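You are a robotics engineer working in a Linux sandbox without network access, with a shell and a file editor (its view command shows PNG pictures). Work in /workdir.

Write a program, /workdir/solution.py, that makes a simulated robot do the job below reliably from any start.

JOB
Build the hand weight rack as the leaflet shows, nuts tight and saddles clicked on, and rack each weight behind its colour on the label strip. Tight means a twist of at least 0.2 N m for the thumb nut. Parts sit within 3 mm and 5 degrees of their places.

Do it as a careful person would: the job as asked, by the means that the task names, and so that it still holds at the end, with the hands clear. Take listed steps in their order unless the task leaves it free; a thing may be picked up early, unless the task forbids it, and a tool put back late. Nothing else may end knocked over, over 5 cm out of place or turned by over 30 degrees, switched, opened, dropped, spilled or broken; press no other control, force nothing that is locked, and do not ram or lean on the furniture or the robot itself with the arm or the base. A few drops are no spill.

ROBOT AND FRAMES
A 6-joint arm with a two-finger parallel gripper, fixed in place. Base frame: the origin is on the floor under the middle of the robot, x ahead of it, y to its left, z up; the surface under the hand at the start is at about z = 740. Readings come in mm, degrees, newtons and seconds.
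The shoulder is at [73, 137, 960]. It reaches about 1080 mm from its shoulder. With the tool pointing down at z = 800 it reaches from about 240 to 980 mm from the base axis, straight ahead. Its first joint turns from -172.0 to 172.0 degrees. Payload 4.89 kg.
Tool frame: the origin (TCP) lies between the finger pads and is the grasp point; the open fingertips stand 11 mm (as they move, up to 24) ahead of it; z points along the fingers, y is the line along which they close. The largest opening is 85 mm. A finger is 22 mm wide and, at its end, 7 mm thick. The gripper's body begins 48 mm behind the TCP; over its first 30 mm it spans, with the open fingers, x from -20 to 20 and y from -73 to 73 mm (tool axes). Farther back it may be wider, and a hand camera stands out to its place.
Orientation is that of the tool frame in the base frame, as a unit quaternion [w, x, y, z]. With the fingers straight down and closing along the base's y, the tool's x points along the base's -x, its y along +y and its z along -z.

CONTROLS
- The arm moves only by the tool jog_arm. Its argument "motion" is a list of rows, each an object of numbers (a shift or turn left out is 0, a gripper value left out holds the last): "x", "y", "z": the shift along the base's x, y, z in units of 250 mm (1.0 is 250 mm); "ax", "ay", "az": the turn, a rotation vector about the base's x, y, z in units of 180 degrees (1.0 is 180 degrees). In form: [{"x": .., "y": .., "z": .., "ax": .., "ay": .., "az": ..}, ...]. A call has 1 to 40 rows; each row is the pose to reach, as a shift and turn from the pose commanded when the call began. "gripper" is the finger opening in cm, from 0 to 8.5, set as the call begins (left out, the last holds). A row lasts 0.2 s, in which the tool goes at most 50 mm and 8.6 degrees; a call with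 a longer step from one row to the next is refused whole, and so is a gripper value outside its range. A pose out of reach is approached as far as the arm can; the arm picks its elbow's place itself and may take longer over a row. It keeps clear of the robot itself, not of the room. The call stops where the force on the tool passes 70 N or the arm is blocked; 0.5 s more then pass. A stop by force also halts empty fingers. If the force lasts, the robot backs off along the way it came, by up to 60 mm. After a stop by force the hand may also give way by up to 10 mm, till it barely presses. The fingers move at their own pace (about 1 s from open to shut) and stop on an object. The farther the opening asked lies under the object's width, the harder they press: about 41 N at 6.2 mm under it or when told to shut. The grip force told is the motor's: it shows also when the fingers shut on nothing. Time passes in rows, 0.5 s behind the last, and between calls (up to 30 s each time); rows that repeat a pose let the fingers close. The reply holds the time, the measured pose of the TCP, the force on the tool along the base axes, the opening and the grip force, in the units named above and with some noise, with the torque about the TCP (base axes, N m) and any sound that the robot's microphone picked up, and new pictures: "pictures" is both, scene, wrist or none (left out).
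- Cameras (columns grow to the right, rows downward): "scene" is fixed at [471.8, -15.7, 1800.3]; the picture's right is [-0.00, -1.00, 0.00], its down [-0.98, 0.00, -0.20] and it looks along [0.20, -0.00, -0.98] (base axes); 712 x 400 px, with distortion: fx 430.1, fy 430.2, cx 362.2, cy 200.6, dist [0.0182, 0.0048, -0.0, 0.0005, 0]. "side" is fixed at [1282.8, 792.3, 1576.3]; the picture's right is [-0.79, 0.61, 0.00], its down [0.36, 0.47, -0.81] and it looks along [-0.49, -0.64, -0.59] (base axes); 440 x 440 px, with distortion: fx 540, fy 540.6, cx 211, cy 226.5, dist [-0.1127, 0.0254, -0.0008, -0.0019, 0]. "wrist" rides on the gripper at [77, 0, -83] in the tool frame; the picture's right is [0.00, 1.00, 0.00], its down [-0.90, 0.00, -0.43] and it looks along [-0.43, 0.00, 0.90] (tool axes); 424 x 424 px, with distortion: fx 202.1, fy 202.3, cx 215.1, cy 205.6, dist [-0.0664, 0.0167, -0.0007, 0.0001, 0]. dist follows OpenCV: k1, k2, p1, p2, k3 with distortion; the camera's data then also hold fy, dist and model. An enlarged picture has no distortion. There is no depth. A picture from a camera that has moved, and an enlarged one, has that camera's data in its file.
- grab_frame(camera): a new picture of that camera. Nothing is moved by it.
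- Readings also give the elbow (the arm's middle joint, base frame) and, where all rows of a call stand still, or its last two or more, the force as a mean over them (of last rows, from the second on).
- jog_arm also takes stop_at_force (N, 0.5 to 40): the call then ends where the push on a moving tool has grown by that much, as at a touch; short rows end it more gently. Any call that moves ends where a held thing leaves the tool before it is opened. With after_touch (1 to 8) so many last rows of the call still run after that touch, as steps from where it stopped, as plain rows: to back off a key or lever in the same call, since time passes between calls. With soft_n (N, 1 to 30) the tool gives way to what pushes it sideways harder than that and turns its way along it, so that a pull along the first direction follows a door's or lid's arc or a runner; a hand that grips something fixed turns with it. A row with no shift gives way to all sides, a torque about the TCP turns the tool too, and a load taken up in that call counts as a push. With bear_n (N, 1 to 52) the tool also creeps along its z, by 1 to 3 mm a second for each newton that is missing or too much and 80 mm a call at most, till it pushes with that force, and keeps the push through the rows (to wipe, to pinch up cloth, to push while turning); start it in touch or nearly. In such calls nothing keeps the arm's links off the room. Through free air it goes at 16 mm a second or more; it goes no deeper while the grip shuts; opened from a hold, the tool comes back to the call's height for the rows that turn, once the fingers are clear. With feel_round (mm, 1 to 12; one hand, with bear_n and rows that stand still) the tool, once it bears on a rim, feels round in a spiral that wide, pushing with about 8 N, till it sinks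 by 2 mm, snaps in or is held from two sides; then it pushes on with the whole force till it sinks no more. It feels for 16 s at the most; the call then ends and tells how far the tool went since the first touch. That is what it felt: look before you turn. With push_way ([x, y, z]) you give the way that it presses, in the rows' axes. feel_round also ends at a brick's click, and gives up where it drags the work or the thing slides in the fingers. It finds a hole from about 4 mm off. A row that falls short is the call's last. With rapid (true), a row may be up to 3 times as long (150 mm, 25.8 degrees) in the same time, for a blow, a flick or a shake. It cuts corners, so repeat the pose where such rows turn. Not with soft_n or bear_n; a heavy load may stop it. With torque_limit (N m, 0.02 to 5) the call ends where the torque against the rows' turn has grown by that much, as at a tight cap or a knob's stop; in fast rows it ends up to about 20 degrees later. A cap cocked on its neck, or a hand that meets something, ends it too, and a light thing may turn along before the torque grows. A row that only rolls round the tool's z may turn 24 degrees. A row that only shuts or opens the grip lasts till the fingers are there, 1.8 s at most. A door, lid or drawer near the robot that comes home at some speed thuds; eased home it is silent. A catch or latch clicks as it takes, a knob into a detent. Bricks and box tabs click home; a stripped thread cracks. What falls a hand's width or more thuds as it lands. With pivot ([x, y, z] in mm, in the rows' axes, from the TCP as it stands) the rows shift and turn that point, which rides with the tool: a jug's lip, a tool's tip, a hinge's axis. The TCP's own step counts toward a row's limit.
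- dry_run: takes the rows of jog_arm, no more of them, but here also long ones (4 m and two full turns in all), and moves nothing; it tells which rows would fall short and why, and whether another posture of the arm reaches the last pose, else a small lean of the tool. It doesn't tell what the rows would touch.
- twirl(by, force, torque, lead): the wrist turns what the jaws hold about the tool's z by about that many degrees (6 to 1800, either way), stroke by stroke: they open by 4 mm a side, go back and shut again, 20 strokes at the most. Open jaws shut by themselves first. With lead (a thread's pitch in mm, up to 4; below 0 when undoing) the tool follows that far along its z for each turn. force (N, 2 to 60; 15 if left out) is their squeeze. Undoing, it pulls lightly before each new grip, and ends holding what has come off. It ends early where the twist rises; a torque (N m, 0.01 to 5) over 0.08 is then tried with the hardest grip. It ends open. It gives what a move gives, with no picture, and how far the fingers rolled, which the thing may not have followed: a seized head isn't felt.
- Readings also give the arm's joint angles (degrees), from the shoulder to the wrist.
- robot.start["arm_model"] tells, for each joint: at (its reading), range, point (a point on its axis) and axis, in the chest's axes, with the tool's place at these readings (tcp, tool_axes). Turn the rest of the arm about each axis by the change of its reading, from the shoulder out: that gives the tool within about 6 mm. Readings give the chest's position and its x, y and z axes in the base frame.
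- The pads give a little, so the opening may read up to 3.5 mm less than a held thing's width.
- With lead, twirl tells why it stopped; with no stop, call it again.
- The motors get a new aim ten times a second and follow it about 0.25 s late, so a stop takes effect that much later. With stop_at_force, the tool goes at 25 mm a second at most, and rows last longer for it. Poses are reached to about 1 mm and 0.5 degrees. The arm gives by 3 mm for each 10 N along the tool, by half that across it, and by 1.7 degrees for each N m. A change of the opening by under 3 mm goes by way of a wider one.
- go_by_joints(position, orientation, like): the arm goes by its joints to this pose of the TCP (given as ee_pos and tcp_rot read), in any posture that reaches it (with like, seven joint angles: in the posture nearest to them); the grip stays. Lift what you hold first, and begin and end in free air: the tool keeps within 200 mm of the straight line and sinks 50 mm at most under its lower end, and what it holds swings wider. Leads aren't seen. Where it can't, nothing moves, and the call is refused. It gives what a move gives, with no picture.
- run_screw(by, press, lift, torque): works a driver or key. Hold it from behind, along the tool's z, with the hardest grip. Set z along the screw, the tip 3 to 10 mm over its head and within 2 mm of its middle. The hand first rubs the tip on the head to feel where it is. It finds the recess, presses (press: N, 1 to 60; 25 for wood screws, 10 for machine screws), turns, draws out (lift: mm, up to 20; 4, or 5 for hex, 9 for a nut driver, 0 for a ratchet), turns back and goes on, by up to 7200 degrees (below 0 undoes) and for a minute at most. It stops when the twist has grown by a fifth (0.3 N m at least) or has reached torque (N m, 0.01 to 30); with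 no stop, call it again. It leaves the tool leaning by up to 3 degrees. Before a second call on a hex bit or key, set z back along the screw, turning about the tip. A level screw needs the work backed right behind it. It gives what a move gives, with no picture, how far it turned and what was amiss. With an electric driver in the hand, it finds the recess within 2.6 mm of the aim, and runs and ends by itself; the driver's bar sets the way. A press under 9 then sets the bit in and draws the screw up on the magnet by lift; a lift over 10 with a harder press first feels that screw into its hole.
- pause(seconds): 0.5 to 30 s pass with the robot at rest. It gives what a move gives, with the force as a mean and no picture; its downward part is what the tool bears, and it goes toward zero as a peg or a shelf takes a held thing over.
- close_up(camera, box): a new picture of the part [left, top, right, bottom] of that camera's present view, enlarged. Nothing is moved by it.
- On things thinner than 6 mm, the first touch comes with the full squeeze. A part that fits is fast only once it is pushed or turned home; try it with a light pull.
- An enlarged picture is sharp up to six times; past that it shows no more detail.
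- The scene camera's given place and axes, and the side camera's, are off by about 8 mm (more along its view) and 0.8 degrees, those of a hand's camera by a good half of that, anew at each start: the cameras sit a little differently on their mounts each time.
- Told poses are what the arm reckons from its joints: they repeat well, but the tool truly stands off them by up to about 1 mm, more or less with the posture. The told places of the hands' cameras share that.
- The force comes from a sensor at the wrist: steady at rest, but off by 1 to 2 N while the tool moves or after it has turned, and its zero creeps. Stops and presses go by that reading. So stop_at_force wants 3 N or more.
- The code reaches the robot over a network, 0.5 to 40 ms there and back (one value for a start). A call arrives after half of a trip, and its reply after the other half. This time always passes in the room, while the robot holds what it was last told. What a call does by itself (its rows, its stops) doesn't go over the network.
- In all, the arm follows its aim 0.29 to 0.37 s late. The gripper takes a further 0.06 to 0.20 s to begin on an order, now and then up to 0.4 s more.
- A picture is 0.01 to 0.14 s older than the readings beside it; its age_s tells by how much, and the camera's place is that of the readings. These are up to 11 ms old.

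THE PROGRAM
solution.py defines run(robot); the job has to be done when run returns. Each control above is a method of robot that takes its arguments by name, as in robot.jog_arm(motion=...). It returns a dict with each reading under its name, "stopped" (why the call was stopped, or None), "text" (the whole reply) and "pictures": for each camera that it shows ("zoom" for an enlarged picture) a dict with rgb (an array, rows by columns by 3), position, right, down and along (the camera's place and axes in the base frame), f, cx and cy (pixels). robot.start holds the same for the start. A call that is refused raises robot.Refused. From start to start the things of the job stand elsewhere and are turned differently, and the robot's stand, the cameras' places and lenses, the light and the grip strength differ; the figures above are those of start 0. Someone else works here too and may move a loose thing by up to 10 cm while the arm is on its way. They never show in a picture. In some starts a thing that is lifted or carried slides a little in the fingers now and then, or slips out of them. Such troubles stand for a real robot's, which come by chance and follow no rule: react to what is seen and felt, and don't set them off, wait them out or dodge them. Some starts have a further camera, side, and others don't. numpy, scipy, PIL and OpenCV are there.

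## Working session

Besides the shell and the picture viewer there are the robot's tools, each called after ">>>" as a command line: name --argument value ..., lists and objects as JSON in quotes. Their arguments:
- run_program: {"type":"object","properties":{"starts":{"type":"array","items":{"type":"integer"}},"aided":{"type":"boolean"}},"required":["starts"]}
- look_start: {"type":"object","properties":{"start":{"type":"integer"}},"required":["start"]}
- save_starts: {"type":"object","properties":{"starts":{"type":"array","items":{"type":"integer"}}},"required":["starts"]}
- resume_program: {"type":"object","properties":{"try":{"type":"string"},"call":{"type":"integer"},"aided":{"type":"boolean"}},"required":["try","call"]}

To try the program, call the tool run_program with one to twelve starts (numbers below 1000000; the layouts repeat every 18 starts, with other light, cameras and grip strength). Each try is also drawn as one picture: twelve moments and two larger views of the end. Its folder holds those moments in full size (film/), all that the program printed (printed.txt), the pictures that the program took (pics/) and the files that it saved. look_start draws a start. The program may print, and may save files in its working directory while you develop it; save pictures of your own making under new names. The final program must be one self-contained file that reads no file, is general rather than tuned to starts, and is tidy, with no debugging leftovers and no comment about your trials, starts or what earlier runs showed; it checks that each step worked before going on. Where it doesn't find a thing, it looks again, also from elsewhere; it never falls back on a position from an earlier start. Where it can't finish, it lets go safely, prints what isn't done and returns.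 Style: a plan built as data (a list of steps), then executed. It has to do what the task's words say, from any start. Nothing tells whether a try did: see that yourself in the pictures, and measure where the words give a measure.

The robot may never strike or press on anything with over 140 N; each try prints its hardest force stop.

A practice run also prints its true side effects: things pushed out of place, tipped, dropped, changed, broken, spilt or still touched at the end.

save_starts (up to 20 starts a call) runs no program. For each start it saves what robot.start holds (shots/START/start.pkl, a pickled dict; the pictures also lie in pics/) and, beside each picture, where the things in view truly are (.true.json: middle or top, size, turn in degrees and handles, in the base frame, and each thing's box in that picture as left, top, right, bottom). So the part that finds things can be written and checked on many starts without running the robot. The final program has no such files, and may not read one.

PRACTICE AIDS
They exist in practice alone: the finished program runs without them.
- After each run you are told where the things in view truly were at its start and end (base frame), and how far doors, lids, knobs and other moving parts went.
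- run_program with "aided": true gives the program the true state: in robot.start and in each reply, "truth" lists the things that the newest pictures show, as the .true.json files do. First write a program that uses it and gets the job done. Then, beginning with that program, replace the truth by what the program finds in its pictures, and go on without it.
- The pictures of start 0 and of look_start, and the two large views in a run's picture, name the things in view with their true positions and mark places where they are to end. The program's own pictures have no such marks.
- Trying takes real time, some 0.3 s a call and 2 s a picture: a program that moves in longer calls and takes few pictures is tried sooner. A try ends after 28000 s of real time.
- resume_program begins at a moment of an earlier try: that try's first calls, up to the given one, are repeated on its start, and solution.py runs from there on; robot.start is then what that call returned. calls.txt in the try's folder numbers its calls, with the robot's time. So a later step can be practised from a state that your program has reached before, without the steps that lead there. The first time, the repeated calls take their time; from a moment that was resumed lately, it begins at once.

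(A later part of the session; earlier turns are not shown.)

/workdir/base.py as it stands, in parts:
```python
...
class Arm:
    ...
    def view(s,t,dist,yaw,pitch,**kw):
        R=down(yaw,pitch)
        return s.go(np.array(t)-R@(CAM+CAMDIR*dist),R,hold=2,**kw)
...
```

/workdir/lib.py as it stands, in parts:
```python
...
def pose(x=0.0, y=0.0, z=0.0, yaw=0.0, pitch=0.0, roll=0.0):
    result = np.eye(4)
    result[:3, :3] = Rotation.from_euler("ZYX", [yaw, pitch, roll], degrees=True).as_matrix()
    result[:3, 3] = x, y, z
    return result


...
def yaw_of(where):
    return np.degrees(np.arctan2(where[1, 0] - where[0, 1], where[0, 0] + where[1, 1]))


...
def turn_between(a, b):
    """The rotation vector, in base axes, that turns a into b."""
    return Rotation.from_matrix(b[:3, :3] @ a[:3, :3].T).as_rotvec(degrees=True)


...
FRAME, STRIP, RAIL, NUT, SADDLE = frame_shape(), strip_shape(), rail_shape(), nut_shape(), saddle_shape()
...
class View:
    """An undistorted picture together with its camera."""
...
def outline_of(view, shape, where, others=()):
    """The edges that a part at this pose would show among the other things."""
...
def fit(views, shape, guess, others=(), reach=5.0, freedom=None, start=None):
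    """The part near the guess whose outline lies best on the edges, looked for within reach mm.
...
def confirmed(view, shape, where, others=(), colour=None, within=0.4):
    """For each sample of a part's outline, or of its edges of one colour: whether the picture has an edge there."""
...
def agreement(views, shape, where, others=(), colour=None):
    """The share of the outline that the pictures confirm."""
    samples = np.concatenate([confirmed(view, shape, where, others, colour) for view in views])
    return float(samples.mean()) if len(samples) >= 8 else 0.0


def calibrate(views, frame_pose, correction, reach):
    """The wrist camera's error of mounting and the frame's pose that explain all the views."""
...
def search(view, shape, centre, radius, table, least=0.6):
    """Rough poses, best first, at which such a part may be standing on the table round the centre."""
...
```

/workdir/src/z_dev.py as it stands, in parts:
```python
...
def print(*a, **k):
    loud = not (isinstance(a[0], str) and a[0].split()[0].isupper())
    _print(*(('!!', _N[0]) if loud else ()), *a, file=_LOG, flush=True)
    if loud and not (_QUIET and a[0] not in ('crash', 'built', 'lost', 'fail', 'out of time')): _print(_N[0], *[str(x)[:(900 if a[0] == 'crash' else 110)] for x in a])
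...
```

```bash
cd /workdir && cat src/c_vision.py
```

```text
# ------------------------------------------------------------------ seeing

def tint(rgb, colour):
    """How strongly pixels show a colour, on a scale where a clear case is about 1."""
    red, green, blue = np.log(np.moveaxis(rgb, -1, 0) + 12)
    if colour in ("dark", "hole", "metal"):
        return (red + green + blue) * {"dark": -0.5, "hole": -1.0, "metal": 0.5}[colour]
    if colour in ("yellow", "grey"):
        return np.minimum(green - blue, 1.0) * (1.3 if colour == "yellow" else -1.3)
    if colour == "brass":
        return 1.3 * red - blue
    return 1.7 * (red - green) if colour == "pink" else 1.7 * (green - np.maximum(red, blue - 0.1))


class View:
    """An undistorted picture together with its camera."""

    def __init__(self, picture, correction=np.eye(4), gap=None):
        self.rgb = picture["rgb"].astype(np.float32)
        self.size = np.array(self.rgb.shape[1::-1])
        self.focal, self.centre = picture["f"], np.array([picture["cx"], picture["cy"]])
        self.told = pose(*picture["position"])
        axes = np.column_stack([picture["right"], picture["down"], picture["along"]])
        self.told[:3, :3] = Rotation.from_matrix(axes).as_matrix()
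        self.pose = self.told @ correction
        self.gap = gap
        self.hand = None if gap is None else self.told @ inverse(CAMERA_MOUNT)

    def project(self, points):
        local = (points - self.pose[:3, 3]) @ self.pose[:3, :3]
        return local[:, :2] / np.maximum(local[:, 2:], 1) * self.focal + self.centre, local[:, 2]

    def rays(self, pixels):
        return np.c_[(pixels - self.centre) / self.focal, np.ones(len(pixels))] @ self.pose[:3, :3].T

    def cast(self, rays, z):
        """Where rays from the camera meet the level plane at z."""
        return self.pose[:3, 3] + rays * ((z - self.pose[2, 3]) / rays[:, 2:])

    def shows(self, points, things=(), border=2):
        """Which points lie in the picture with neither the hand nor one of the things before them."""
        pixels, depth = self.project(points)
        seen = (depth > 10) & (pixels >= border).all(1) & (pixels <= self.size - 1 - border).all(1)
        screens = [(thing.pose, thing.shape.boxes) for thing in things]
        if self.hand is not None:
            screens.append((self.hand, hand_boxes(self.gap)[:-1] + [[-1], [1]]))
        for where, boxes in screens:
            seen[seen] = ray_entry(self.pose[:3, 3], points[seen], where, boxes) > 0.995
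        return seen

    def mask(self, colour, depth):
        """Per pixel, from 1 where it has the colour to -1 where it has not."""
        rgb = cv2.GaussianBlur(self.rgb, (0, 0), 0.8)
        if colour != "dark":
            return np.clip((tint(rgb, colour) - 0.62) / 0.15, -1, 1)
        light = rgb.max(2)
        width = int(90 * self.focal / depth) | 1
        ground = cv2.morphologyEx(cv2.blur(light, (5, 5)), cv2.MORPH_CLOSE, np.ones((width, width), np.uint8))
        dark = np.clip((0.63 - (light + 3) / (ground + 3)) / 0.1, -1, 1)
        return np.where(tint(rgb, "green") > 0.62, np.float32(-1), dark)


@dataclass
class Outline:
    """Samples along the edges of a model, as one view shows them."""
    points: np.ndarray          # in the part's own axes
    pixels: np.ndarray
    normals: np.ndarray         # outward, in the picture
    colours: np.ndarray
    solid: np.ndarray           # whether it is a solid's edge rather than a mark's

    def only(self, keep):
        return Outline(*(column[keep] for column in vars(self).values()))


def outline_of(view, shape, where, others=()):
    """The edges that a part at this pose would show among the other things."""
    covered = np.zeros(view.size[::-1], np.uint8)
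    columns = [(np.zeros((0, 3)), np.zeros((0, 2)), np.zeros((0, 2)), np.zeros(0, str), np.zeros(0, bool))]
    eye = apply(inverse(where), view.pose[:3, 3])
    for piece in shape.pieces:
        pixels, depth = view.project(apply(where, piece.points))
        sight = eye - piece.points.mean(0)
        crisp = piece.crisp or (np.inf if tilt_of(where) > 30 else 0)
        if depth.min() < 10 or not (piece.kind == SOLID or piece.kind * sight[2] > 0.4 * np.linalg.norm(sight)):
            continue
        first = cv2.convexHull(pixels.astype(np.float32), returnPoints=False)[:, 0]
        second = np.roll(first, -1)
        if piece.kind == SOLID:
            cv2.fillConvexPoly(covered, np.round(pixels[first]).astype(np.int32), 1)
        if not crisp:
            continue
        sides = pixels[second] - pixels[first]
        lengths = np.linalg.norm(sides, axis=1) + 1e-9
        ends = np.cumsum(lengths)
        along = np.arange(1.0, ends[-1], 4.0 if ends[-1] > 200 else 2.0)
        k = np.searchsorted(ends, along)
        share = (1 - (ends[k] - along) / lengths[k])[:, None]
        near, far = share * depth[first[k], None], (1 - share) * depth[second[k], None]
        points = (piece.points[second[k]] * near + piece.points[first[k]] * far) / (near + far)
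        samples = (points, pixels[first[k]] + share * sides[k], sides[k, ::-1] * [1, -1] / lengths[k, None],
                   np.full(len(k), piece.colour), np.full(len(k), piece.kind == SOLID))
        columns.append([column[points[:, 2] > piece.points[:, 2].max() - crisp] for column in samples])
    points, pixels, normals, colours, solid = (np.concatenate(column) for column in zip(*columns))
    beside = np.clip(np.round(pixels + 2.5 * normals), 0, view.size - 1).astype(int)
    world = apply(where, points)
    keep = ~(solid & (covered[beside[:, 1], beside[:, 0]] > 0))
    marks = points[~solid]
    sights = (eye - marks) / np.linalg.norm(eye - marks, axis=1, keepdims=True)
    keep[~solid] = np.all([shape.depth(marks + way * sights) < 0.1 for way in (4, 8, 12, 16)], axis=0)
    keep[keep] = view.shows(world[keep], others, border=4)
    for other in others:
        if shape.colour in other.shape.clues:
            rim = keep & solid
            keep[rim] = np.isinf(ray_entry(view.pose[:3, 3], world[rim], other.pose, other.shape.boxes))
    return Outline(points, pixels, normals, colours, solid).only(keep)


def edge_offsets(view, outline, reach):
    """How many pixels outward of each sample its edge lies in the picture; nan where there is none."""
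    step = 0.5
    offsets = np.arange(-np.ceil(reach) - 4, np.ceil(reach) + 4.1, step)
    grid = outline.pixels[:, None] + offsets[None, :, None] * outline.normals[:, None]
    sideways = (outline.normals[:, ::-1] * [1, -1])[:, None]
    profile = sum(cv2.remap(view.rgb, (grid + k * sideways).astype(np.float32), None, cv2.INTER_LINEAR,
                            borderMode=cv2.BORDER_REPLICATE) for k in (-1.2, 0, 1.2)) / 3
    strength = np.linalg.norm(gaussian_filter1d(profile, 1 / step, axis=1, order=1), axis=2) / step
    for colour in np.unique(outline.colours):
        rows = outline.colours == colour
        if colour != "any":
            fall = -gaussian_filter1d(tint(profile[rows], colour), 1.5 / step, axis=1, order=1) / step
            strength[rows] *= np.clip(fall / 0.03, 0, 1)
        if colour in STRIP.clues:       # only its colour tells a label's edge from the strip's, close beside it
            labels = profile[rows & ~outline.solid]
            vivid = tint(labels, colour) * (labels.mean(2) + 12)
            strength[rows & ~outline.solid] = -gaussian_filter1d(vivid, 1.2 / step, axis=1, order=1) / step
    middle = strength[:, 1:-1]
    peak = (middle >= strength[:, :-2]) & (middle > strength[:, 2:]) & (middle > 2.0)
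    nearness = np.exp(-(offsets[1:-1] / reach) ** 2) * (np.abs(offsets[1:-1]) <= reach)
    merit = np.sqrt(peak * middle) * nearness
    rows, best = np.arange(len(merit)), merit.argmax(1)
    a, b, c = (strength[rows, best + k] for k in range(3))
    found = offsets[best + 1] + step * (c - a) / (2 * np.maximum(2 * b - a - c, 1e-6))
    return np.where(merit[rows, best] > 0, found, np.nan)


def matched_edges(view, shape, where, others, reach):
    """The outline with its pixels moved onto the picture's edges."""
    outline = outline_of(view, shape, where, others)
    if not len(outline.points):
        return outline
    offsets = edge_offsets(view, outline, reach)
    outline.pixels = outline.pixels + offsets[:, None] * outline.normals
    return outline.only(np.isfinite(offsets))


def edge_equations(view, camera, where, edges, scale):
    """Robustly weighted misfits of the edges, and their slopes by the part's and the camera's twist."""
    relative = inverse(camera) @ where
    local = apply(relative, edges.points)
    flat = local[:, :2] / local[:, 2:]
    misfit = ((flat * view.focal + view.centre - edges.pixels) * edges.normals).sum(1)
    slope = np.c_[edges.normals, -(flat * edges.normals).sum(1)] * view.focal / local[:, 2:]
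    own = slope @ relative[:3, :3]
    weight = 1 / (scale * (1 + (misfit / (2 * scale)) ** 2))
    return (misfit * weight, np.c_[own, np.cross(edges.points, own)] * weight[:, None],
            -np.c_[slope, np.cross(local, slope)] * weight[:, None])


def spread(x, y, z, roll, pitch, yaw, axes=np.eye(4)):
    """The stiffness that holds a pose which may be off by about so much along and about these axes."""
    turn = np.kron(np.eye(2), axes[:3, :3])
    return turn @ np.diag(np.r_[x, y, z, np.radians([roll, pitch, yaw])] ** -2) @ turn.T


def fit(views, shape, guess, others=(), reach=5.0, freedom=None, start=None):
    """The part near the guess whose outline lies best on the edges, looked for within reach mm.

    With no freedom given, the part may only slide and turn as on a level surface.
    """
    if freedom is None:
        freedom = spread(10, 10, 0.01, 0.003, 0.003, 10, inverse(guess))
    where = guess if start is None else start
    middle = apply(where, shape.middle)
    widest = [max(reach * view.focal / np.linalg.norm(middle - view.pose[:3, 3]), 3) for view in views]
    for windows in np.geomspace(widest, 2.5, 5):
        matches = [matched_edges(view, shape, where, others, window) for view, window in zip(views, windows)]
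        if sum(len(edges.points) for edges in matches) < 12:
            return Thing(shape, guess)
        for sharpness in (2, 3, 5):
            change = inverse(guess) @ where
            normal = freedom.copy()
            pull = freedom @ np.r_[change[:3, 3], Rotation.from_matrix(change[:3, :3]).as_rotvec()]
            for view, edges, window in zip(views, matches, windows):
                misfit, slopes, _ = edge_equations(view, view.pose, where, edges, window / sharpness)
                normal += slopes.T @ slopes
                pull += slopes.T @ misfit
            where = where @ twist(-np.linalg.solve(normal, pull))
    return Thing(shape, where, agreement(views, shape, where, others))


def best_fit(views, shape, guess, others, reach, freedom=None, changes=()):
    """As fit, but where the match is not full it also tries changes of the guess, and poses that look alike."""
    def best(first, starts):
        fits = [first] + [fit(views, shape, guess, others, reach, freedom, start) for start in starts]
        return max(fits, key=lambda each: each.match + 0.02 * (each is first))

    part = fit(views, shape, guess, others, reach, freedom)
    part = best(part, [guess @ change for change in changes if part.match < 0.75])
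    return best(part, [part.pose @ change for change in shape.lookalikes if part.match < 0.95])


def confirmed(view, shape, where, others=(), colour=None, within=0.4):
    """For each sample of a part's outline, or of its edges of one colour: whether the picture has an edge there."""
    outline = outline_of(view, shape, where, others)
    if colour:
        outline = outline.only(outline.colours == colour)
    if not len(outline.points):
        return np.zeros(0, bool)
    depth = np.linalg.norm(apply(where, outline.points.mean(0)) - view.pose[:3, 3])
    tolerance = max(1.0, within * view.focal / depth)
    return np.abs(edge_offsets(view, outline, 3 * tolerance)) < tolerance


def agreement(views, shape, where, others=(), colour=None):
    """The share of the outline that the pictures confirm."""
    samples = np.concatenate([confirmed(view, shape, where, others, colour) for view in views])
    return float(samples.mean()) if len(samples) >= 8 else 0.0


def calibrate(views, frame_pose, correction, reach):
    """The wrist camera's error of mounting and the frame's pose that explain all the views."""
    count = len(views)
    slips = np.zeros((count, 3))        # the arm's own small error at each view
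    stiffness = np.r_[np.diag(spread(50, 50, 50, 0.001, 0.001, 10)), np.diag(spread(9, 9, 9, 1, 1, 1)),
                      np.full(3 * count, 0.05 ** -2)]
    for window in np.geomspace(reach, 2.5, 7):
        matches = []
        for view, slip in zip(views, slips):
            view.pose = view.told @ correction @ pose(*slip)
            matches.append(matched_edges(view, FRAME, frame_pose, (), window))
        for scale in (window / 2, window / 3, window / 5):
            normal, pull = np.diag(stiffness), stiffness * np.r_[np.zeros(12), slips.ravel()]
            for k, (view, edges) in enumerate(zip(views, matches)):
                camera = view.told @ correction @ pose(*slips[k])
                misfit, by_frame, by_camera = edge_equations(view, camera, frame_pose, edges, scale)
                slopes = np.c_[by_frame, by_camera, np.zeros((len(misfit), 3 * count))]
                slopes[:, 12 + 3 * k:15 + 3 * k] = by_camera[:, :3]
                normal += slopes.T @ slopes
                pull += slopes.T @ misfit
            change = -np.linalg.solve(normal, pull)
            frame_pose, correction = frame_pose @ twist(change[:6]), correction @ twist(change[6:12])
            slips += change[12:].reshape(-1, 3)
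    for view in views:
        view.pose = view.told @ correction
    return correction, frame_pose


def stencil(view, shape, colour, where, level, cell, half):
    """Weights that are positive on a part's silhouette, as cast on a level plane, and negative round it."""
    pieces = [piece for piece in shape.pieces if piece.colour == colour]
    inside = np.zeros((2 * half + 1, 2 * half + 1), np.uint8)
    centre = apply(where, shape.middle)[:2]
    for piece in pieces:
        spots = (view.cast(apply(where, piece.points) - view.pose[:3, 3], level)[:, :2] - centre) / cell + half
        cv2.fillConvexPoly(inside, cv2.convexHull(np.round(spots * 16).astype(np.int32)), 1, shift=4)
    band = cv2.dilate(inside, np.ones((5, 5), np.uint8)) - inside
    core = cv2.erode(inside, cv2.getStructuringElement(cv2.MORPH_CROSS, (3, 3)))
    return (core / max(core.sum(), 1) - band / max(band.sum(), 1)).astype(np.float32) / 2


def search(view, shape, centre, radius, table, least=0.6):
    """Rough poses, best first, at which such a part may be standing on the table round the centre."""
    length = shape.size[0]
    cell = np.clip(length / 40, 1.5, 4.0)
    level = table + shape.middle[2]
    half, tile = int((0.6 * length + 35) / cell), int(max(150, length) / cell)
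    count = int(np.ceil(2 * radius / cell))
    axis = (np.arange(count + 2 * half) - half) * cell - radius
    xs, ys = np.meshgrid(centre[0] + axis, centre[1] + axis)
    ground = np.c_[xs.ravel(), ys.ravel(), np.full(xs.size, level)]
    pixels = view.project(ground)[0].reshape(*xs.shape, 2).astype(np.float32)
    seen = view.shows(ground).reshape(xs.shape)
    maps = {colour: cv2.remap(view.mask(colour, view.pose[2, 3] - table), pixels, None, cv2.INTER_LINEAR) * seen
            for colour in shape.clues}
    turns = [pose(yaw=yaw) for yaw in np.arange(0, shape.symmetry, min(15, 1000 / length))]
    score, which = np.zeros((count, count)), np.zeros((count, count), int)
    for row, column in product(range(0, count, tile), repeat=2):
        window = np.s_[row:row + tile + 2 * half, column:column + tile + 2 * half]
        if min((layer[window] > 0).sum() for layer in maps.values()) * cell ** 2 < 4 * length:
            continue
        x, y = xs[window].mean(), ys[window].mean()
        scores = np.array([np.mean([cv2.matchTemplate(
            layer[window], stencil(view, shape, colour, shifted(turn, x, y, table), level, cell, half), cv2.TM_CCORR)
            for colour, layer in maps.items()], axis=0) for turn in turns])
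        score[row:row + tile, column:column + tile] = scores.max(0)
        which[row:row + tile, column:column + tile] = scores.argmax(0)
    xs, ys = xs[half:-half, half:-half], ys[half:-half, half:-half]
    found = []
    while score.max() > least and len(found) < 16:
        best = np.unravel_index(score.argmax(), score.shape)
        found.append(shifted(turns[which[best]], xs[best], ys[best], table))
        local = apply(inverse(found[-1]), np.dstack([xs, ys, np.full(xs.shape, level)])) - shape.middle
        score[(np.abs(local) < 0.8 * shape.size).all(2)] = 0
    return found


class Traces:
    """For a box of space: where several views show a part's colour that none of the known things accounts for."""

    def __init__(self, views, shape, things, low, high):
        self.shape, self.low = shape, low
        self.cell = max(2.0, np.cbrt(np.prod(high - low) / 300000))
        counts = np.ceil((high - low) / self.cell).astype(int) + 1
        self.points = low + self.cell * np.indices(counts).reshape(3, -1).T
        votes = np.array([self.votes(view, things) for view in views])
        open_ = (votes > 0).any(0)
        for view, vote in zip(views, votes):
            vote[open_] *= view.shows(self.points[open_], things)
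        for thing in things:
            open_[open_] = box_distance(self.points[open_], thing.pose, thing.shape.boxes) > -2
        self.field = np.where(open_, np.minimum(votes, 2 * votes).mean(0), -1).clip(-1).reshape(counts)

    def votes(self, view, things):
        colours = {self.shape.colour, *self.shape.clues}
        depth = np.linalg.norm(self.points.mean(0) - view.pose[:3, 3])
        mask = np.max([view.mask(colour, depth) for colour in colours], axis=0)
        bore = int(14 * view.focal / depth) | 1
        mask = cv2.morphologyEx(mask, cv2.MORPH_CLOSE, cv2.getStructuringElement(cv2.MORPH_ELLIPSE, (bore, bore)))
        known = np.zeros(mask.shape, np.uint8)
        pieces = [(apply(thing.pose, piece.points), piece.colour in colours | {"any", "hole"})
                  for thing in things for piece in thing.shape.pieces if piece.kind * thing.pose[2, 2] >= 0]
        for points, alike in sorted(pieces, key=lambda piece: piece[0][:, 2].mean()):
            pixels = view.project(points)[0].clip(-9000, 9000)
            cv2.fillConvexPoly(known, cv2.convexHull(pixels.round().astype(np.int32)), int(alike))
        known = cv2.dilate(known, np.ones((3, 3), np.uint8), iterations=int(1 + view.focal / depth))
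        mask = np.where(known, np.minimum(mask, 0), mask)
        return map_coordinates(mask, view.project(self.points)[0].T[::-1], order=1)

    def best_pose(self, random, count=1200):
        """The pose, turned any way, at which the part covers the most traces, if any; those are then used up."""
        shape = self.shape
        seeds = self.points[self.field.ravel() > 0.3]
        if not len(seeds):
            return None
        probes = (random.random((4000, 3)) - 0.5) * (shape.size + 14)
        depth = shape.depth(probes + shape.middle)
        probes = np.vstack([probes[depth > 0.5][:150], probes[np.abs(depth + 5) < 2][:150]])
        weights = np.where(shape.depth(probes + shape.middle) > 0, 1, -0.5)
        starts, ends = random.choice(seeds, count), random.choice(seeds, (count, 30))
        spans = np.linalg.norm(ends - starts[:, None], axis=2)
        ends = ends[np.arange(count), (spans * (spans < shape.size[0])).argmax(1)]
        x, y, z = (ends - starts + random.normal(size=(count, 3))).T
        middles = (starts + ends) / 2
        turns = Rotation.from_euler("ZYX", np.c_[np.arctan2(y, x), -np.arctan2(z, np.hypot(x, y)),
                                                 random.uniform(0, 2 * np.pi, count)]).as_matrix()
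        scores = np.full(count, -np.inf)
        for step in np.geomspace(5, 0.4, 80):
            jolts = random.normal(size=(2, len(scores), 3)) * step * (random.random((2, len(scores), 3)) < 0.5)
            new_middles = middles + np.einsum("nij,nj->ni", turns, jolts[0] * np.sqrt(shape.size / 30))
            new_turns = turns @ Rotation.from_rotvec(jolts[1] * 3 / shape.size[[1, 0, 0]]).as_matrix()
            cells = (probes @ new_turns.transpose(0, 2, 1) + new_middles[:, None] - self.low) / self.cell
            new_scores = weights @ map_coordinates(self.field, cells.T, order=1, cval=-1)
            better = new_scores > scores
            middles[better], turns[better], scores[better] = new_middles[better], new_turns[better], new_scores[better]
            keep = np.argsort(-scores)[:max(40, int(0.94 * len(scores)))]
            middles, turns, scores = middles[keep], turns[keep], scores[keep]
        where = pose(*(middles[0] - turns[0] @ shape.middle))
        where[:3, :3] = turns[0]
        local = apply(inverse(where), self.points) - shape.middle
        self.field.ravel()[(np.abs(local) < shape.size / 2 + 8).all(1)] = -1
        return where if scores[0] > 0.25 * np.abs(weights).sum() else None


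TUMBLING = spread(5, 5, 5, 15, 15, 15)  # the freedom of a part that may lie any way


def rolled(shape, where, rolls):
    return [where @ pose(*shape.middle, roll=roll) @ pose(*-shape.middle) for roll in rolls]


def likelihood(part, others, table):
    """The part's match, less something for how deep it would sit in the table or in other things."""
    shape = part.shape
    points = apply(part.pose, np.vstack([shape.points, shape.cloud[shape.depth(shape.cloud) > -1]]))
    room = [box_distance(points, other.pose, other.shape.boxes) for other in others]
    return part.match - 0.04 * np.clip(-np.min(room + [points[:, 2] - table]) - 1.5, 0, 6)


def edge_maps(view, blur):
    """For each of 16 directions and each pixel: how clearly the picture grows lighter that way nearby."""
    light = cv2.GaussianBlur(np.log(view.rgb.max(2) + 12), (0, 0), 1.2)
    down, right = np.gradient(light)
    maps = []
    for angle in np.arange(16) * np.pi / 8:
        rise = right * np.cos(angle) + down * np.sin(angle)
        edges = (np.clip(rise / 0.04, 0, 1) * (rise > 0.92 * np.hypot(right, down))).astype(np.float32)
        maps.append(cv2.blur(cv2.dilate(edges ** 2, np.ones((blur, blur), np.uint8)), (blur, blur)))
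    return np.array(maps)


def likely_poses(views, shape, point, others, table):
    """Tries a small part at all turns and at all places round the point; gives the poses that lie on most edges."""
    middles = point + block(*[np.arange(-20, 21, 2)] * 3)
    room = np.min([box_distance(middles, other.pose, other.shape.boxes) for other in others], axis=0)
    middles = middles[(np.minimum(room, middles[:, 2] - table) > 7) & (np.linalg.norm(middles - point, axis=1) < 22)]
    maps = [edge_maps(view, int(2.5 * view.focal / np.linalg.norm(point - view.pose[:3, 3])) | 1) for view in views]
    shifts = [view.project(middles)[0] - view.project(point[None])[0] for view in views]
    found = []
    for yaw, tilt, spin in product(range(0, 360, 20), range(0, 181, 30), np.arange(4) * shape.symmetry / 4):
        where = pose(*point, yaw, tilt) @ pose(*-shape.middle, spin)
        scores = np.zeros(len(middles))
        for view, edges, shift in zip(views, maps, shifts):
            outline = outline_of(view, shape, where)
            outline = outline.only(np.s_[::len(outline.points) // 50 + 1])
            ways = bearing_of(outline.normals.T) + 180 * (outline.colours == "brass")
            x, y = np.clip(outline.pixels + shift[:, None] + 0.5, 0, view.size - 1).astype(int).T
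            scores += edges[np.round(ways / 22.5).astype(int)[:, None] % 16, y, x].mean(0)
        found += [(scores[k], shifted(where, *(middles[k] - point))) for k in np.argsort(scores)[-1:]]
    return [where for _, where in sorted(found, key=lambda each: -each[0])[:24]]


def fit_tumbled(views, shape, rough, others, table):
    """The part at a rough pose of which it is not known what side is up."""
    def merit(part):
        return likelihood(part, others, table)

    if shape in WEIGHTS:
        guesses = rolled(shape, rough, range(0, 60, 10))
    else:
        guesses = [rough] + likely_poses(views, shape, apply(rough, shape.middle), others, table)
    fits = sorted((fit(views, shape, guess, others, 6, TUMBLING) for guess in guesses), key=merit)
    part = max((best_fit(views, shape, each.pose, others, 3, TUMBLING) for each in fits[-5:]), key=merit)
    if shape in WEIGHTS:
        part.pose = min(rolled(shape, part.pose, range(0, 360, 60)), key=tilt_of)
    return part


def top_evidence(views, shape, where, others):
    """From 1 where the views show a bar's pegs or labels as this pose has them, to -1 where they are lacking."""
    colour, marked, unmarked = TELLTALES[shape]
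    votes = []
    for view in views:
        points = apply(where, np.vstack([marked, unmarked]))
        sights = view.pose[:3, 3] - points
        seen = view.shows(points, others) & (sights @ where[:3, 2] > 0.15 * np.linalg.norm(sights, axis=1))
        tints = map_coordinates(tint(cv2.blur(view.rgb, (3, 3)), colour), view.project(points)[0].T[::-1], order=1)
        votes.append(np.clip(np.subtract(*tints.reshape(2, -1)) / 0.25 - 1, -1, 1) * seen.reshape(2, -1).all(0))
    return np.mean(votes)


def fit_tumbled_bar(views, shape, rough, others, table):
    """As fit_tumbled: first the bare bar is fitted, and then its marks tell how it is turned."""
    bare = BARE[shape]
    marked = Shape(shape.name, bare.pieces + [piece for piece in shape.pieces if piece.kind != SOLID], 360)

    def merit(part):
        return likelihood(part, others, table)

    def refined(body):
        slides = [body.pose @ pose(x) for x in range(-50, 51, 2)]
        where = fit(views, bare, max(slides, key=lambda each: agreement(views, bare, each)), others, 4, TUMBLING).pose
        turns = [each @ pose(yaw=yaw) for each in rolled(bare, where, (0, 180)) for yaw in (0, 180)]
        where = max(turns, key=lambda each: top_evidence(views, shape, each, others))
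        return fit(views, marked, where, others, 3, TUMBLING)

    others = [other for other in others
              if box_distance(apply(rough, shape.cloud), other.pose, other.shape.boxes).min() < 120]
    lane = pose(*apply(rough, shape.middle), bearing_of(rough[:3, 0]))
    free = [fit(views, bare, guess, others, 6, TUMBLING)
            for z in (0, 8) for guess in rolled(bare, shifted(rough, z=z), range(0, 180, 30))]
    lying = [fit(views, bare, at_height(lane, table) @ pose(0, y, 0, yaw) @ bare.resting(0, roll), others, 7)
             for y, yaw, roll in product(range(-14, 15, 7), (-4, 0, 4), (0, 90))]
    fits = [refined(each) for group in (free, lying) for each in sorted(group, key=merit)[-2:]]
    fits += [best_fit(views, shape, lane @ pose(0, 0, z, yaw), others, 6, TUMBLING)
             for z, yaw in product((-12, 0), (0, 180))]
    best = max(fits, key=lambda each: merit(each) + 0.2 * top_evidence(views, shape, each.pose, others))
    return Thing(shape, best.pose, merit(best))
```

```bash
cd /workdir && cat src/d_arm.py; head -45 runs/024_start252/calls.txt | cut -c1-150; cat runs/024_start252/pics/006_zoom.json
```

```text
# ------------------------------------------------------------------ moving

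SHUT, WIDE = 0.0, 85.0
MOST_ROWS = 26                  # in one call
LEAST_SHIFT, LEAST_TURN = 1.1, 0.55     # what poses are reached to

# The arm's build: its plane's offset from the first axis, and the links from the forearm to the TCP.
ARM_OFFSET, WRIST_LINK, HAND_LENGTH = 134.0, 100.0, 242.0
FULL_STRETCH = 815.0            # upper arm and forearm


class Arm:
    """The robot's controls in terms of the hand's pose."""

    def __init__(self, robot):
        self.robot = robot
        self.lenses = robot.start["pictures"]
        self.axis = np.array(robot.start["arm_model"]["point"][0][:2])
        self.shoulder_height = robot.start["chest position"][2]
        self.correction = np.eye(4)     # of the wrist camera's told place
        self.drift = np.zeros(6)        # from the pose reading to the finer one that pictures give
        self.snapped = False
        self.note(robot.start)

    def note(self, reply):
        self.reading = reply
        self.gap = reply["finger_gap"]
        self.snapped |= any(line.startswith("heard") and "snap" in line for line in reply["text"].splitlines())
        w, x, y, z = reply["tcp_rot"]
        self.told = pose(*reply["ee_pos"])
        self.told[:3, :3] = Rotation.from_quat([x, y, z, w]).as_matrix() @ TOOL_TO_HAND[:3, :3]
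        self.pose = shifted(self.told, *self.drift[:3])
        self.pose[:3, :3] = twist(self.drift)[:3, :3] @ self.told[:3, :3]
        return reply

    def plane(self, where):
        """The bearing of the arm's plane for this pose of the hand, and the wrist's place in that plane."""
        x, y, z = apply(where, (0, 0, HAND_LENGTH)) - np.r_[self.axis, self.shoulder_height]
        out = np.sqrt(max(x * x + y * y - ARM_OFFSET ** 2, 1))
        return np.degrees(np.arctan2(y, x) - np.arctan2(ARM_OFFSET, out)), np.array([out, z])

    def roll(self, where):
        """The hand's yaw as the last joint has it."""
        return wrap(yaw_of(where) - self.plane(where)[0])

    def stretch(self, where):
        """The distance that upper arm and forearm have to span."""
        bearing, wrist = self.plane(where)
        back, _, up = pose(yaw=-bearing)[:3, :3] @ where[:3, 2]
        return np.linalg.norm(wrist - WRIST_LINK * np.array([up, -back]) / np.hypot(up, back))

    def cramped(self, where):
        """Whether the wrist would come too near the robot's body."""
        wrist = apply(where, (0, 0, HAND_LENGTH))[:2]
        return np.linalg.norm(wrist - self.axis) < 250 + 110 * np.sin(np.radians(tilt_of(where)))

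    def reachable(self, where):
        """The pose, drawn in toward the robot as far as the arm's length calls for."""
        inward = self.axis - where[:2, 3]
        while self.stretch(where) > FULL_STRETCH - 3:
            where = shifted(where, *(2 * inward / np.linalg.norm(inward)))
        return where

    def path(self, start, target, stride=45.0):
        """Poses on the way to the target, turning the way round that the wrist allows."""
        yaws = [self.plane(each)[0] + self.roll(each) for each in (start, target)]
        leans = [pose(yaw=-yaw) @ each for yaw, each in zip(yaws, (start, target))]
        lean = np.radians(turn_between(*leans))
        count = int(1 + max(distance(start, target) / stride, (abs(yaws[1] - yaws[0]) + angle_between(*leans)) / 8))
        poses = []
        for share in np.arange(1, count + 1) / count:
            step = pose(yaw=yaws[0] + share * (yaws[1] - yaws[0])) @ twist(np.r_[0, 0, 0, share * lean]) @ leans[0]
            step[:3, 3] = start[:3, 3] + share * (target[:3, 3] - start[:3, 3])
            poses.append(step)
        return poses

    def jog(self, poses, **options):
        rows = [np.r_[(each[:3, 3] - self.pose[:3, 3]) / 250, turn_between(self.pose, each) / 180] for each in poses]
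        motion = [dict(zip(("x", "y", "z", "ax", "ay", "az"), row.tolist())) for row in rows]
        return self.note(self.robot.jog_arm(motion=motion, **options))

    def is_at(self, target, within, degrees):
        return distance(self.pose, target) < within and angle_between(self.pose, target) < degrees

    def follow(self, poses):
        """Goes along the poses through free air."""
        for first in range(0, len(poses), MOST_ROWS):
            rows = self.path(self.pose, poses[first]) + poses[first + 1:first + MOST_ROWS]
            if self.jog(rows)["stopped"]:
                raise Trouble(f"a move was stopped ({self.reading['stopped']})")

    def move(self, target, stride=45.0):
        target = self.reachable(target)
        for _ in range(3):
            self.follow(self.path(self.pose, target, stride) + [target])
            if self.is_at(target, 3, 2):
                return
        raise OutOfReach("the arm fell short of its aim")

    def go_home(self):
        """Goes back to the first pose by the joints, which frees an arm that the robot's body hems in."""
        start = self.robot.start
        self.note(self.robot.go_by_joints(position=start["ee_pos"], orientation=start["tcp_rot"],
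                                          like=start["joint angles"]))

    def settle(self, target):
        """Goes to the target and then takes out what it fell short by, where that is more than its least step."""
        self.move(target)
        for _ in range(2):
            shift, turn = target[:3, 3] - self.pose[:3, 3], turn_between(self.pose, target)
            shift, turn = np.round(shift / LEAST_SHIFT) * LEAST_SHIFT, np.round(turn / LEAST_TURN) * LEAST_TURN
            if not (shift[:2].any() or turn.any()):
                return
            aim = shifted(self.pose, *shift)
            aim[:3, :3] = Rotation.from_rotvec(turn, degrees=True).as_matrix() @ aim[:3, :3]
            self.move(aim)

    def feel(self, target, force, stride=4.0):
        """Goes slowly toward the target; tells whether a touch ended the move."""
        stride = max(stride, distance(self.pose, target) / 36)
        return bool(self.jog(self.path(self.pose, target, stride) + [target], stop_at_force=force)["stopped"])

    def grip(self, gap):
        self.jog([self.pose], gripper=float(np.clip(gap, SHUT, WIDE)) / 10)

    def look(self, points=None, margin=12.0, camera="wrist"):
        """A view of the points, enlarged as far as they allow, or else all that the camera sees."""
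        lens = self.lenses[camera]
        height, width = lens["rgb"].shape[:2]
        box = [0, 0, width, height]
        if points is not None:
            local = apply(inverse(self.pose @ CAMERA_MOUNT @ self.correction), points)
            depth = np.maximum(local[:, 2:], 20)
            flat = np.clip(local[:, :2] / depth, -1.2, 1.2)
            square = (flat ** 2).sum(1, keepdims=True)
            pixels = flat * (1 + lens["dist"][0] * square + lens["dist"][1] * square ** 2) * lens["f"]
            pixels = np.clip(pixels + [lens["cx"], lens["cy"]], 0, [width, height])
            half = np.clip(np.ptp(pixels, axis=0).max() / 2 + margin * lens["f"] / depth.mean(),
                           height / 12, height / 2)
            centre = np.clip((pixels.min(0) + pixels.max(0)) / 2, half, [width - half, height - half])
            box = np.r_[centre - half, centre + half].round().astype(int).tolist()
        picture = self.robot.close_up(camera=camera, box=box)["pictures"]["zoom"]
        if camera != "wrist":
            return View(picture)
        view = View(picture, self.correction, self.gap)
        self.pose = view.hand.copy()
        self.drift[:3] = self.pose[:3, 3] - self.told[:3, 3]
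        self.drift[3:] += 0.3 * (np.radians(turn_between(self.told, self.pose)) - self.drift[3:])
        return view


1 0.1 s close_up
2 7.3 s jog_arm
3 7.3 s close_up
4 9.3 s jog_arm
5 9.4 s close_up
6 9.4 s close_up
7 9.4 s close_up
8 11.7 s jog_arm
9 11.7 s close_up
10 11.8 s close_up
11 11.8 s close_up
12 14.7 s jog_arm
13 14.7 s close_up
14 14.8 s close_up
15 14.8 s close_up
16 16.4 s jog_arm
17 16.4 s close_up
18 16.5 s close_up
19 16.5 s close_up
20 20.2 s jog_arm
21 20.2 s close_up
22 20.2 s close_up
23 20.3 s close_up
24 22.9 s jog_arm
25 23.0 s close_up
26 23.0 s close_up
27 23.1 s close_up
28 29.3 s jog_arm
29 29.3 s close_up
30 29.4 s close_up
31 29.4 s close_up
32 31.2 s jog_arm
33 31.3 s close_up
34 31.3 s close_up
35 31.4 s close_up
36 35.5 s close_up
37 44.6 s jog_arm
38 44.6 s close_up
39 46.7 s jog_arm
40 46.7 s close_up
41 46.7 s close_up
42 46.8 s close_up
43 48.2 s jog_arm
44 48.2 s close_up
45 48.3 s close_up
{"position": [694.9, -136.3, 1094.4], "right": [0.7084, 0.7058, 0.0037], "down": [0.6374, -0.642, 0.4261], "along": [0.3031, -0.2994, -0.9047], "f": 189.6, "cx": 215.0, "cy": 205.1, "age_s": 0.038}
```

```bash
cd /workdir && sed -n 1,82p src/e_bench.py; sed -n 158,215p src/e_bench.py; ls runs/024_start252/pics | grep zoom.png | tr '\n' ' '
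```

```text
# ------------------------------------------------------------------ what lies where

TABLE_HEIGHT = 740.0            # roughly; the calibration measures it
SEEN, PLAINLY_SEEN = 0.55, 0.72         # matches

# Hand poses over the frame, in axes whose y points away from the robot.
CALIBRATION_POSES = [pose(0, 20, 270, 90), pose(-80, 0, 190, 90, roll=-22), pose(80, 0, 190, 90, roll=22),
                     pose(0, -90, 200, 90, -22), pose(90, 0, 140, 180), pose(-110, 0, 230, 180),
                     pose(-90, 0, 140, 0), pose(110, 0, 230, 0)]

# Spots of the table to look over, in the same axes.
SURVEY_SPOTS = [(0, -170), (330, -190), (330, 30), (-350, -170), (-370, 60),
                (0, -320), (0, 20), (560, -80), (-580, -80), (330, -380), (-350, -380)]

# Places of the camera round a point that is looked at from all sides; x points away from the robot.
ROUND_VIEWS = [(-220, 0, 320), (0, 220, 320), (170, 0, 320), (0, -220, 320)]


class Bench:
    """Keeps track of the frame, the parts built on to it and the loose ones."""

    def __init__(self, arm, shapes):
        self.arm = arm
        self.shapes = shapes    # one entry for each part of the kit
        self.table = TABLE_HEIGHT
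        self.frame = None
        self.leaflet = None
        self.built = {}         # for each finished step its part, posed in the frame's axes
        self.loose = []
        self.held = None        # a part posed in the hand's axes
        self.spots = []         # parts as they have been seen lying on the table
        self.random = np.random.default_rng(0)

    @property
    def facing(self):
        """The frame's pose, turned so that y points away from the robot."""
        away = self.frame[:2, 1] @ (self.frame[:2, 3] - self.arm.axis)
        return self.frame if away > 0 else self.frame @ pose(yaw=180)

    def parts(self, without=None):
        """The parts on the table and on the frame."""
        built = [Thing(part.shape, self.frame @ part.pose) for part in self.built.values() if part is not without]
        return built + [part for part in self.loose if part is not without]

    def things(self, without=None):
        return [Thing(FRAME, self.frame), *self.parts(without), self.leaflet]

    def in_hand(self):
        return [Thing(self.held.shape, self.arm.pose @ self.held.pose)] if self.held else []

    def clearances(self, points, without=None, enough=20.0):
        """How far each point keeps from all that stands on the table."""
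        room = np.full(len(points), float(enough))
        for thing in self.things(without):
            corners = thing.cloud
            near = ((points > corners.min(0) - enough) & (points < corners.max(0) + enough)).all(1)
            if near.any():
                room[near] = np.minimum(room[near], box_distance(points[near], thing.pose, thing.shape.boxes))
        return room

    def clearance(self, points, without=None, enough=20.0):
        return self.clearances(points, without, enough).min()

    def overhang(self, points):
        """How far points lie outside the stretch of table on which things have been seen."""
        corners = [apply(thing.pose, thing.shape.points)[:, :2] for thing in self.spots + [Thing(FRAME, self.frame)]]
        sides = ConvexHull(np.vstack(corners)).equations
        return (points[..., :2] @ sides[:, :2].T + sides[:, 2]).max(-1).clip(0)

    def rise(self, height=190.0):
        if self.arm.pose[2, 3] < self.table + height - 3:
            self.arm.move(pose(*self.arm.pose[:2, 3], self.table + height, yaw_of(self.arm.pose)))

    def fly(self, target):
        """Takes the empty hand to a pose high over the table."""
        self.rise()
        try:
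            self.arm.move(target)
        except OutOfReach:
            self.arm.go_home()
            self.arm.move(target)

        raise Trouble("the pictures of the frame do not agree")

    def find_leaflet(self, views):
        """Finds the leaflet, which the hand has to keep clear of."""
        def best(guesses):
            fits = [fit(views, LEAFLET, guess, [Thing(FRAME, self.frame)], 30) for guess in guesses]
            return max(fits, key=lambda each: each.match)

        for _ in range(2):
            foot = best(self.facing @ pose(x, y, 0, yaw) @ LEAFLET_LEAN
                        for x, y, yaw in product((-40, 40), range(120, 230, 25), (-12, 0, 12)))
            self.leaflet = best(foot.pose @ pose(x) for x in range(-150, 151, 15))
            if self.leaflet.match > 0.7:
                return
            views = views + self.look_round(apply(self.facing, (0, 80, 60)))

    def measure_frame(self):
        """Measures the frame finely, and finds it anew if it has been moved."""
        before = self.frame
        for _ in range(3):
            seen = fit(self.look_at_ends(), FRAME, self.frame, self.parts(), 6)
            if seen.match > SEEN - 0.1:
                self.frame = seen.pose
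                return
            self.find_frame()
            if angle_between(before, self.frame) > 90:
                self.frame = self.frame @ pose(yaw=180)
        raise Trouble("the frame cannot be measured")

    def look_at_ends(self):
        facing = self.facing
        yaw = 0 if abs(wrap(yaw_of(self.arm.pose) - yaw_of(facing))) < 90 else 180
        stations = [facing @ pose(x, 0, 190, yaw) @ pose(70) for x in (-SIDE_X, SIDE_X)]
        views = []
        for station in sorted(stations, key=lambda station: distance(station, self.arm.pose)):
            self.fly(station)
            x = np.sign(apply(inverse(self.frame), station[:3, 3])[0]) * SIDE_X
            views.append(self.arm.look(apply(self.frame, block((x,), (-85, 85), (BEAM_TOP,))), 6))
        return views

    def check_rack(self):
        """Makes sure that what the camera sees of the rack still stands where it stood."""
        view, things = self.arm.look(), self.things() + self.in_hand()
        samples = np.concatenate([confirmed(view, thing.shape, thing.pose, set(things) - {thing}, within=1.5)
                                  for thing in things[:1 + len(self.built)]])
        print('RACKCHECK', len(samples), '%.2f' % samples.mean())  # dev
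        if len(samples) > 40 and samples.mean() < 0.3:
            raise Trouble("the rack is not where it was")

    def examine(self, shape, guess, others, reach=6.0, freedom=None, changes=()):
        """The part at about this pose, or failing that at one of its changes, measured in enlarged pictures."""
        view = self.arm.look(apply(guess, shape.points))
        if shape in BARS and tilt_of(guess) > 30:
            shape, reach = BARE[shape], 3
        thing = best_fit([view], shape, guess, others, reach, freedom, changes)
        if shape is NUT and tilt_of(guess) < 30:
            thing.match = min(thing.match, agreement([view], NUT, thing.pose, others, "brass"))
        details = [apply(thing.pose, block((x - 5, x + 5), (-5, 5), (15,))) for x in shape.details]
001_zoom.png 004_zoom.png 006_zoom.png 007_zoom.png 008_zoom.png 010_zoom.png 011_zoom.png 012_zoom.png 015_zoom.png 016_zoom.png 017_zoom.png 019_zoom.png 020_zoom.png 021_zoom.png 024_zoom.png 025_zoom.png 026_zoom.png 028_zoom.png 029_zoom.png 030_zoom.png 033_zoom.png 034_zoom.png 035_zoom.png 037_zoom.png 038_zoom.png 039_zoom.png 040_zoom.png 044_zoom.png 046_zoom.png 047_zoom.png 048_zoom.png 050_zoom.png 051_zoom.png 052_zoom.png 055_zoom.png 056_zoom.png 057_zoom.png 059_zoom.png 060_zoom.png 061_zoom.png 064_zoom.png 065_zoom.png 066_zoom.png 068_zoom.png 069_zoom.png 070_zoom.png 073_zoom.png 074_zoom.png 075_zoom.png 077_zoom.png 078_zoom.png 079_zoom.png 080_zoom.png 084_zoom.png 086_zoom.png 087_zoom.png 088_zoom.png 090_zoom.png 091_zoom.png 092_zoom.png 095_zoom.png 096_zoom.png 097_zoom.png 099_zoom.png 100_zoom.png 101_zoom.png 104_zoom.png 105_zoom.png 106_zoom.png 108_zoom.png 109_zoom.png 110_zoom.png 113_zoom.png 114_zoom.png 115_zoom.png 117_zoom.png 118_zoom.png 119_zoom.png 
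```

```bash
cd /workdir && export OMP_NUM_THREADS=1 && cat > cal1.py <<'EOF'
import sys, json, glob, numpy as np, cv2
from PIL import Image
from lib import *
def load(run):
    out=[]
    for f in sorted(glob.glob(f'runs/{run}/pics/*_zoom.png')):
        j=json.load(open(f[:-3]+'json')); j['rgb']=np.array(Image.open(f).convert('RGB'))
        out.append((f,j))
        if len(out)>80: break
    return out
def draw(view, shape, where, others=()):
    im=np.clip(view.rgb,0,255).astype(np.uint8).copy()
    im=(255*(im/255.)**0.6).astype(np.uint8)
    o=outline_of(view,shape,where,others); c=confirmed(view,shape,where,others)
    for p,k in zip(o.pixels,c): cv2.circle(im,tuple(np.round(p).astype(int).tolist()),0,(0,255,0) if k else (255,0,0),-1)
    return im
if __name__=='__main__':
    run=sys.argv[1]; P=load(run)
    for f,j in P[:27]: print(f[-12:], j['rgb'].shape, round(j['f']), j['position'])
    v=View(P[1][1],np.eye(4),85)
    g=search(v,FRAME,np.array([734,-176,740.]),150,740.,least=0.5)
    for x in g: print(x[:3,3],yaw_of(x))
    fr=fit([v],FRAME,g[0],reach=12); print(fr.pose[:3,3],yaw_of(fr.pose),fr.match)
    vs=[View(j,np.eye(4),85) for f,j in P[2:26]]
    wide=[v for v in vs if v.focal<220]; close=[v for v in vs if v.focal>=220]
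    for turn in (0,180):
        c,f=calibrate(wide,fr.pose@pose(yaw=turn),np.eye(4),14)
        print(turn,'wide',f[:3,3].round(1),round(yaw_of(f),1),c[:3,3].round(1),turn_between(np.eye(4),c).round(2),[round(agreement([v],FRAME,f),2) for v in wide])
        c,f=calibrate(close,f,c,8)
        m=[agreement([v],FRAME,f) for v in close]
        print(turn,'close',f[:3,3].round(1),round(yaw_of(f),1),c[:3,3].round(1),turn_between(np.eye(4),c).round(2),np.round(m,2),np.percentile(m,25))
        ims=[cv2.resize(draw(v,FRAME,f),(424,424)) for v in close[:12]]
        Image.fromarray(np.vstack([np.hstack(ims[i:i+4]) for i in (0,4,8)])).save(f'v/cal{turn}.png')
EOF
python3 cal1.py 024_start252
```

```text
001_zoom.png (398, 712, 3) 406 [488.9, -58.8, 1804.3]
004_zoom.png (424, 424, 3) 287 [658.8, -150.0, 1222.6]
006_zoom.png (424, 424, 3) 190 [694.9, -136.3, 1094.4]
007_zoom.png (424, 424, 3) 952 [694.9, -136.3, 1094.4]
008_zoom.png (424, 424, 3) 1090 [694.9, -136.3, 1094.4]
010_zoom.png (424, 424, 3) 190 [759.6, -43.7, 1007.2]
011_zoom.png (424, 424, 3) 594 [759.6, -43.7, 1007.2]
012_zoom.png (424, 424, 3) 1141 [759.6, -43.6, 1007.2]
015_zoom.png (424, 424, 3) 190 [602.0, -199.3, 1005.8]
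016_zoom.png (424, 424, 3) 1016 [602.0, -199.3, 1005.9]
017_zoom.png (424, 424, 3) 596 [602.0, -199.3, 1005.9]
019_zoom.png (424, 424, 3) 190 [599.0, -39.8, 989.2]
020_zoom.png (424, 424, 3) 777 [599.0, -39.8, 989.2]
021_zoom.png (424, 424, 3) 1074 [599.0, -39.9, 989.2]
024_zoom.png (424, 424, 3) 190 [616.7, -293.9, 962.7]
025_zoom.png (424, 424, 3) 526 [616.7, -293.8, 962.7]
026_zoom.png (424, 424, 3) 525 [616.7, -293.8, 962.7]
028_zoom.png (424, 424, 3) 190 [758.8, -153.9, 1053.4]
029_zoom.png (424, 424, 3) 1115 [758.8, -153.9, 1053.4]
030_zoom.png (424, 424, 3) 1114 [758.8, -153.9, 1053.4]
033_zoom.png (424, 424, 3) 190 [853.0, -58.2, 963.9]
034_zoom.png (424, 424, 3) 533 [853.0, -58.2, 963.9]
035_zoom.png (424, 424, 3) 533 [853.0, -58.3, 963.9]
037_zoom.png (424, 424, 3) 190 [711.3, -199.7, 1053.5]
038_zoom.png (424, 424, 3) 1114 [711.3, -199.7, 1053.5]
039_zoom.png (424, 424, 3) 1114 [711.2, -199.8, 1053.5]
040_zoom.png (398, 712, 3) 406 [488.9, -58.8, 1804.3]
[ 736. -178.  740.] -134.1935483870968
[ 734.91060433 -176.2563153   739.99514038] -135.2272059671331 0.6963123644251626
0 wide [ 733.9 -175.8  740. ] -135.3 [ 2.   1.9 -3.1] [ 0.06 -0.13 -0.03] [0.95, 0.74, 0.8, 0.9, 0.9, 0.96, 0.86, 0.94]
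0 close [ 733.8 -175.7  740.9] -135.3 [ 1.9  1.9 -3. ] [ 0.15 -0.2   0.  ] [0.81 0.86 0.47 0.55 0.34 0.68 0.24 0.6  0.88 0.74 0.72 0.44 0.83 0.91
 0.94 0.91] 0.5339415214816099
180 wide [ 725.5 -167.3  739.6] 44.7 [ 2.   1.8 -2.7] [ 0.06 -0.11 -0.04] [0.68, 0.54, 0.54, 0.72, 0.69, 0.72, 0.68, 0.73]
180 close [ 725.3 -167.2  740.7] 44.7 [ 2.4  1.9 -2.9] [ 0.16 -0.29 -0.05] [0.36 0.37 0.22 0.21 0.08 0.47 0.1  0.46 0.55 0.53 0.31 0.17 0.56 0.59
 0.36 0.38] 0.2144684583708974
```

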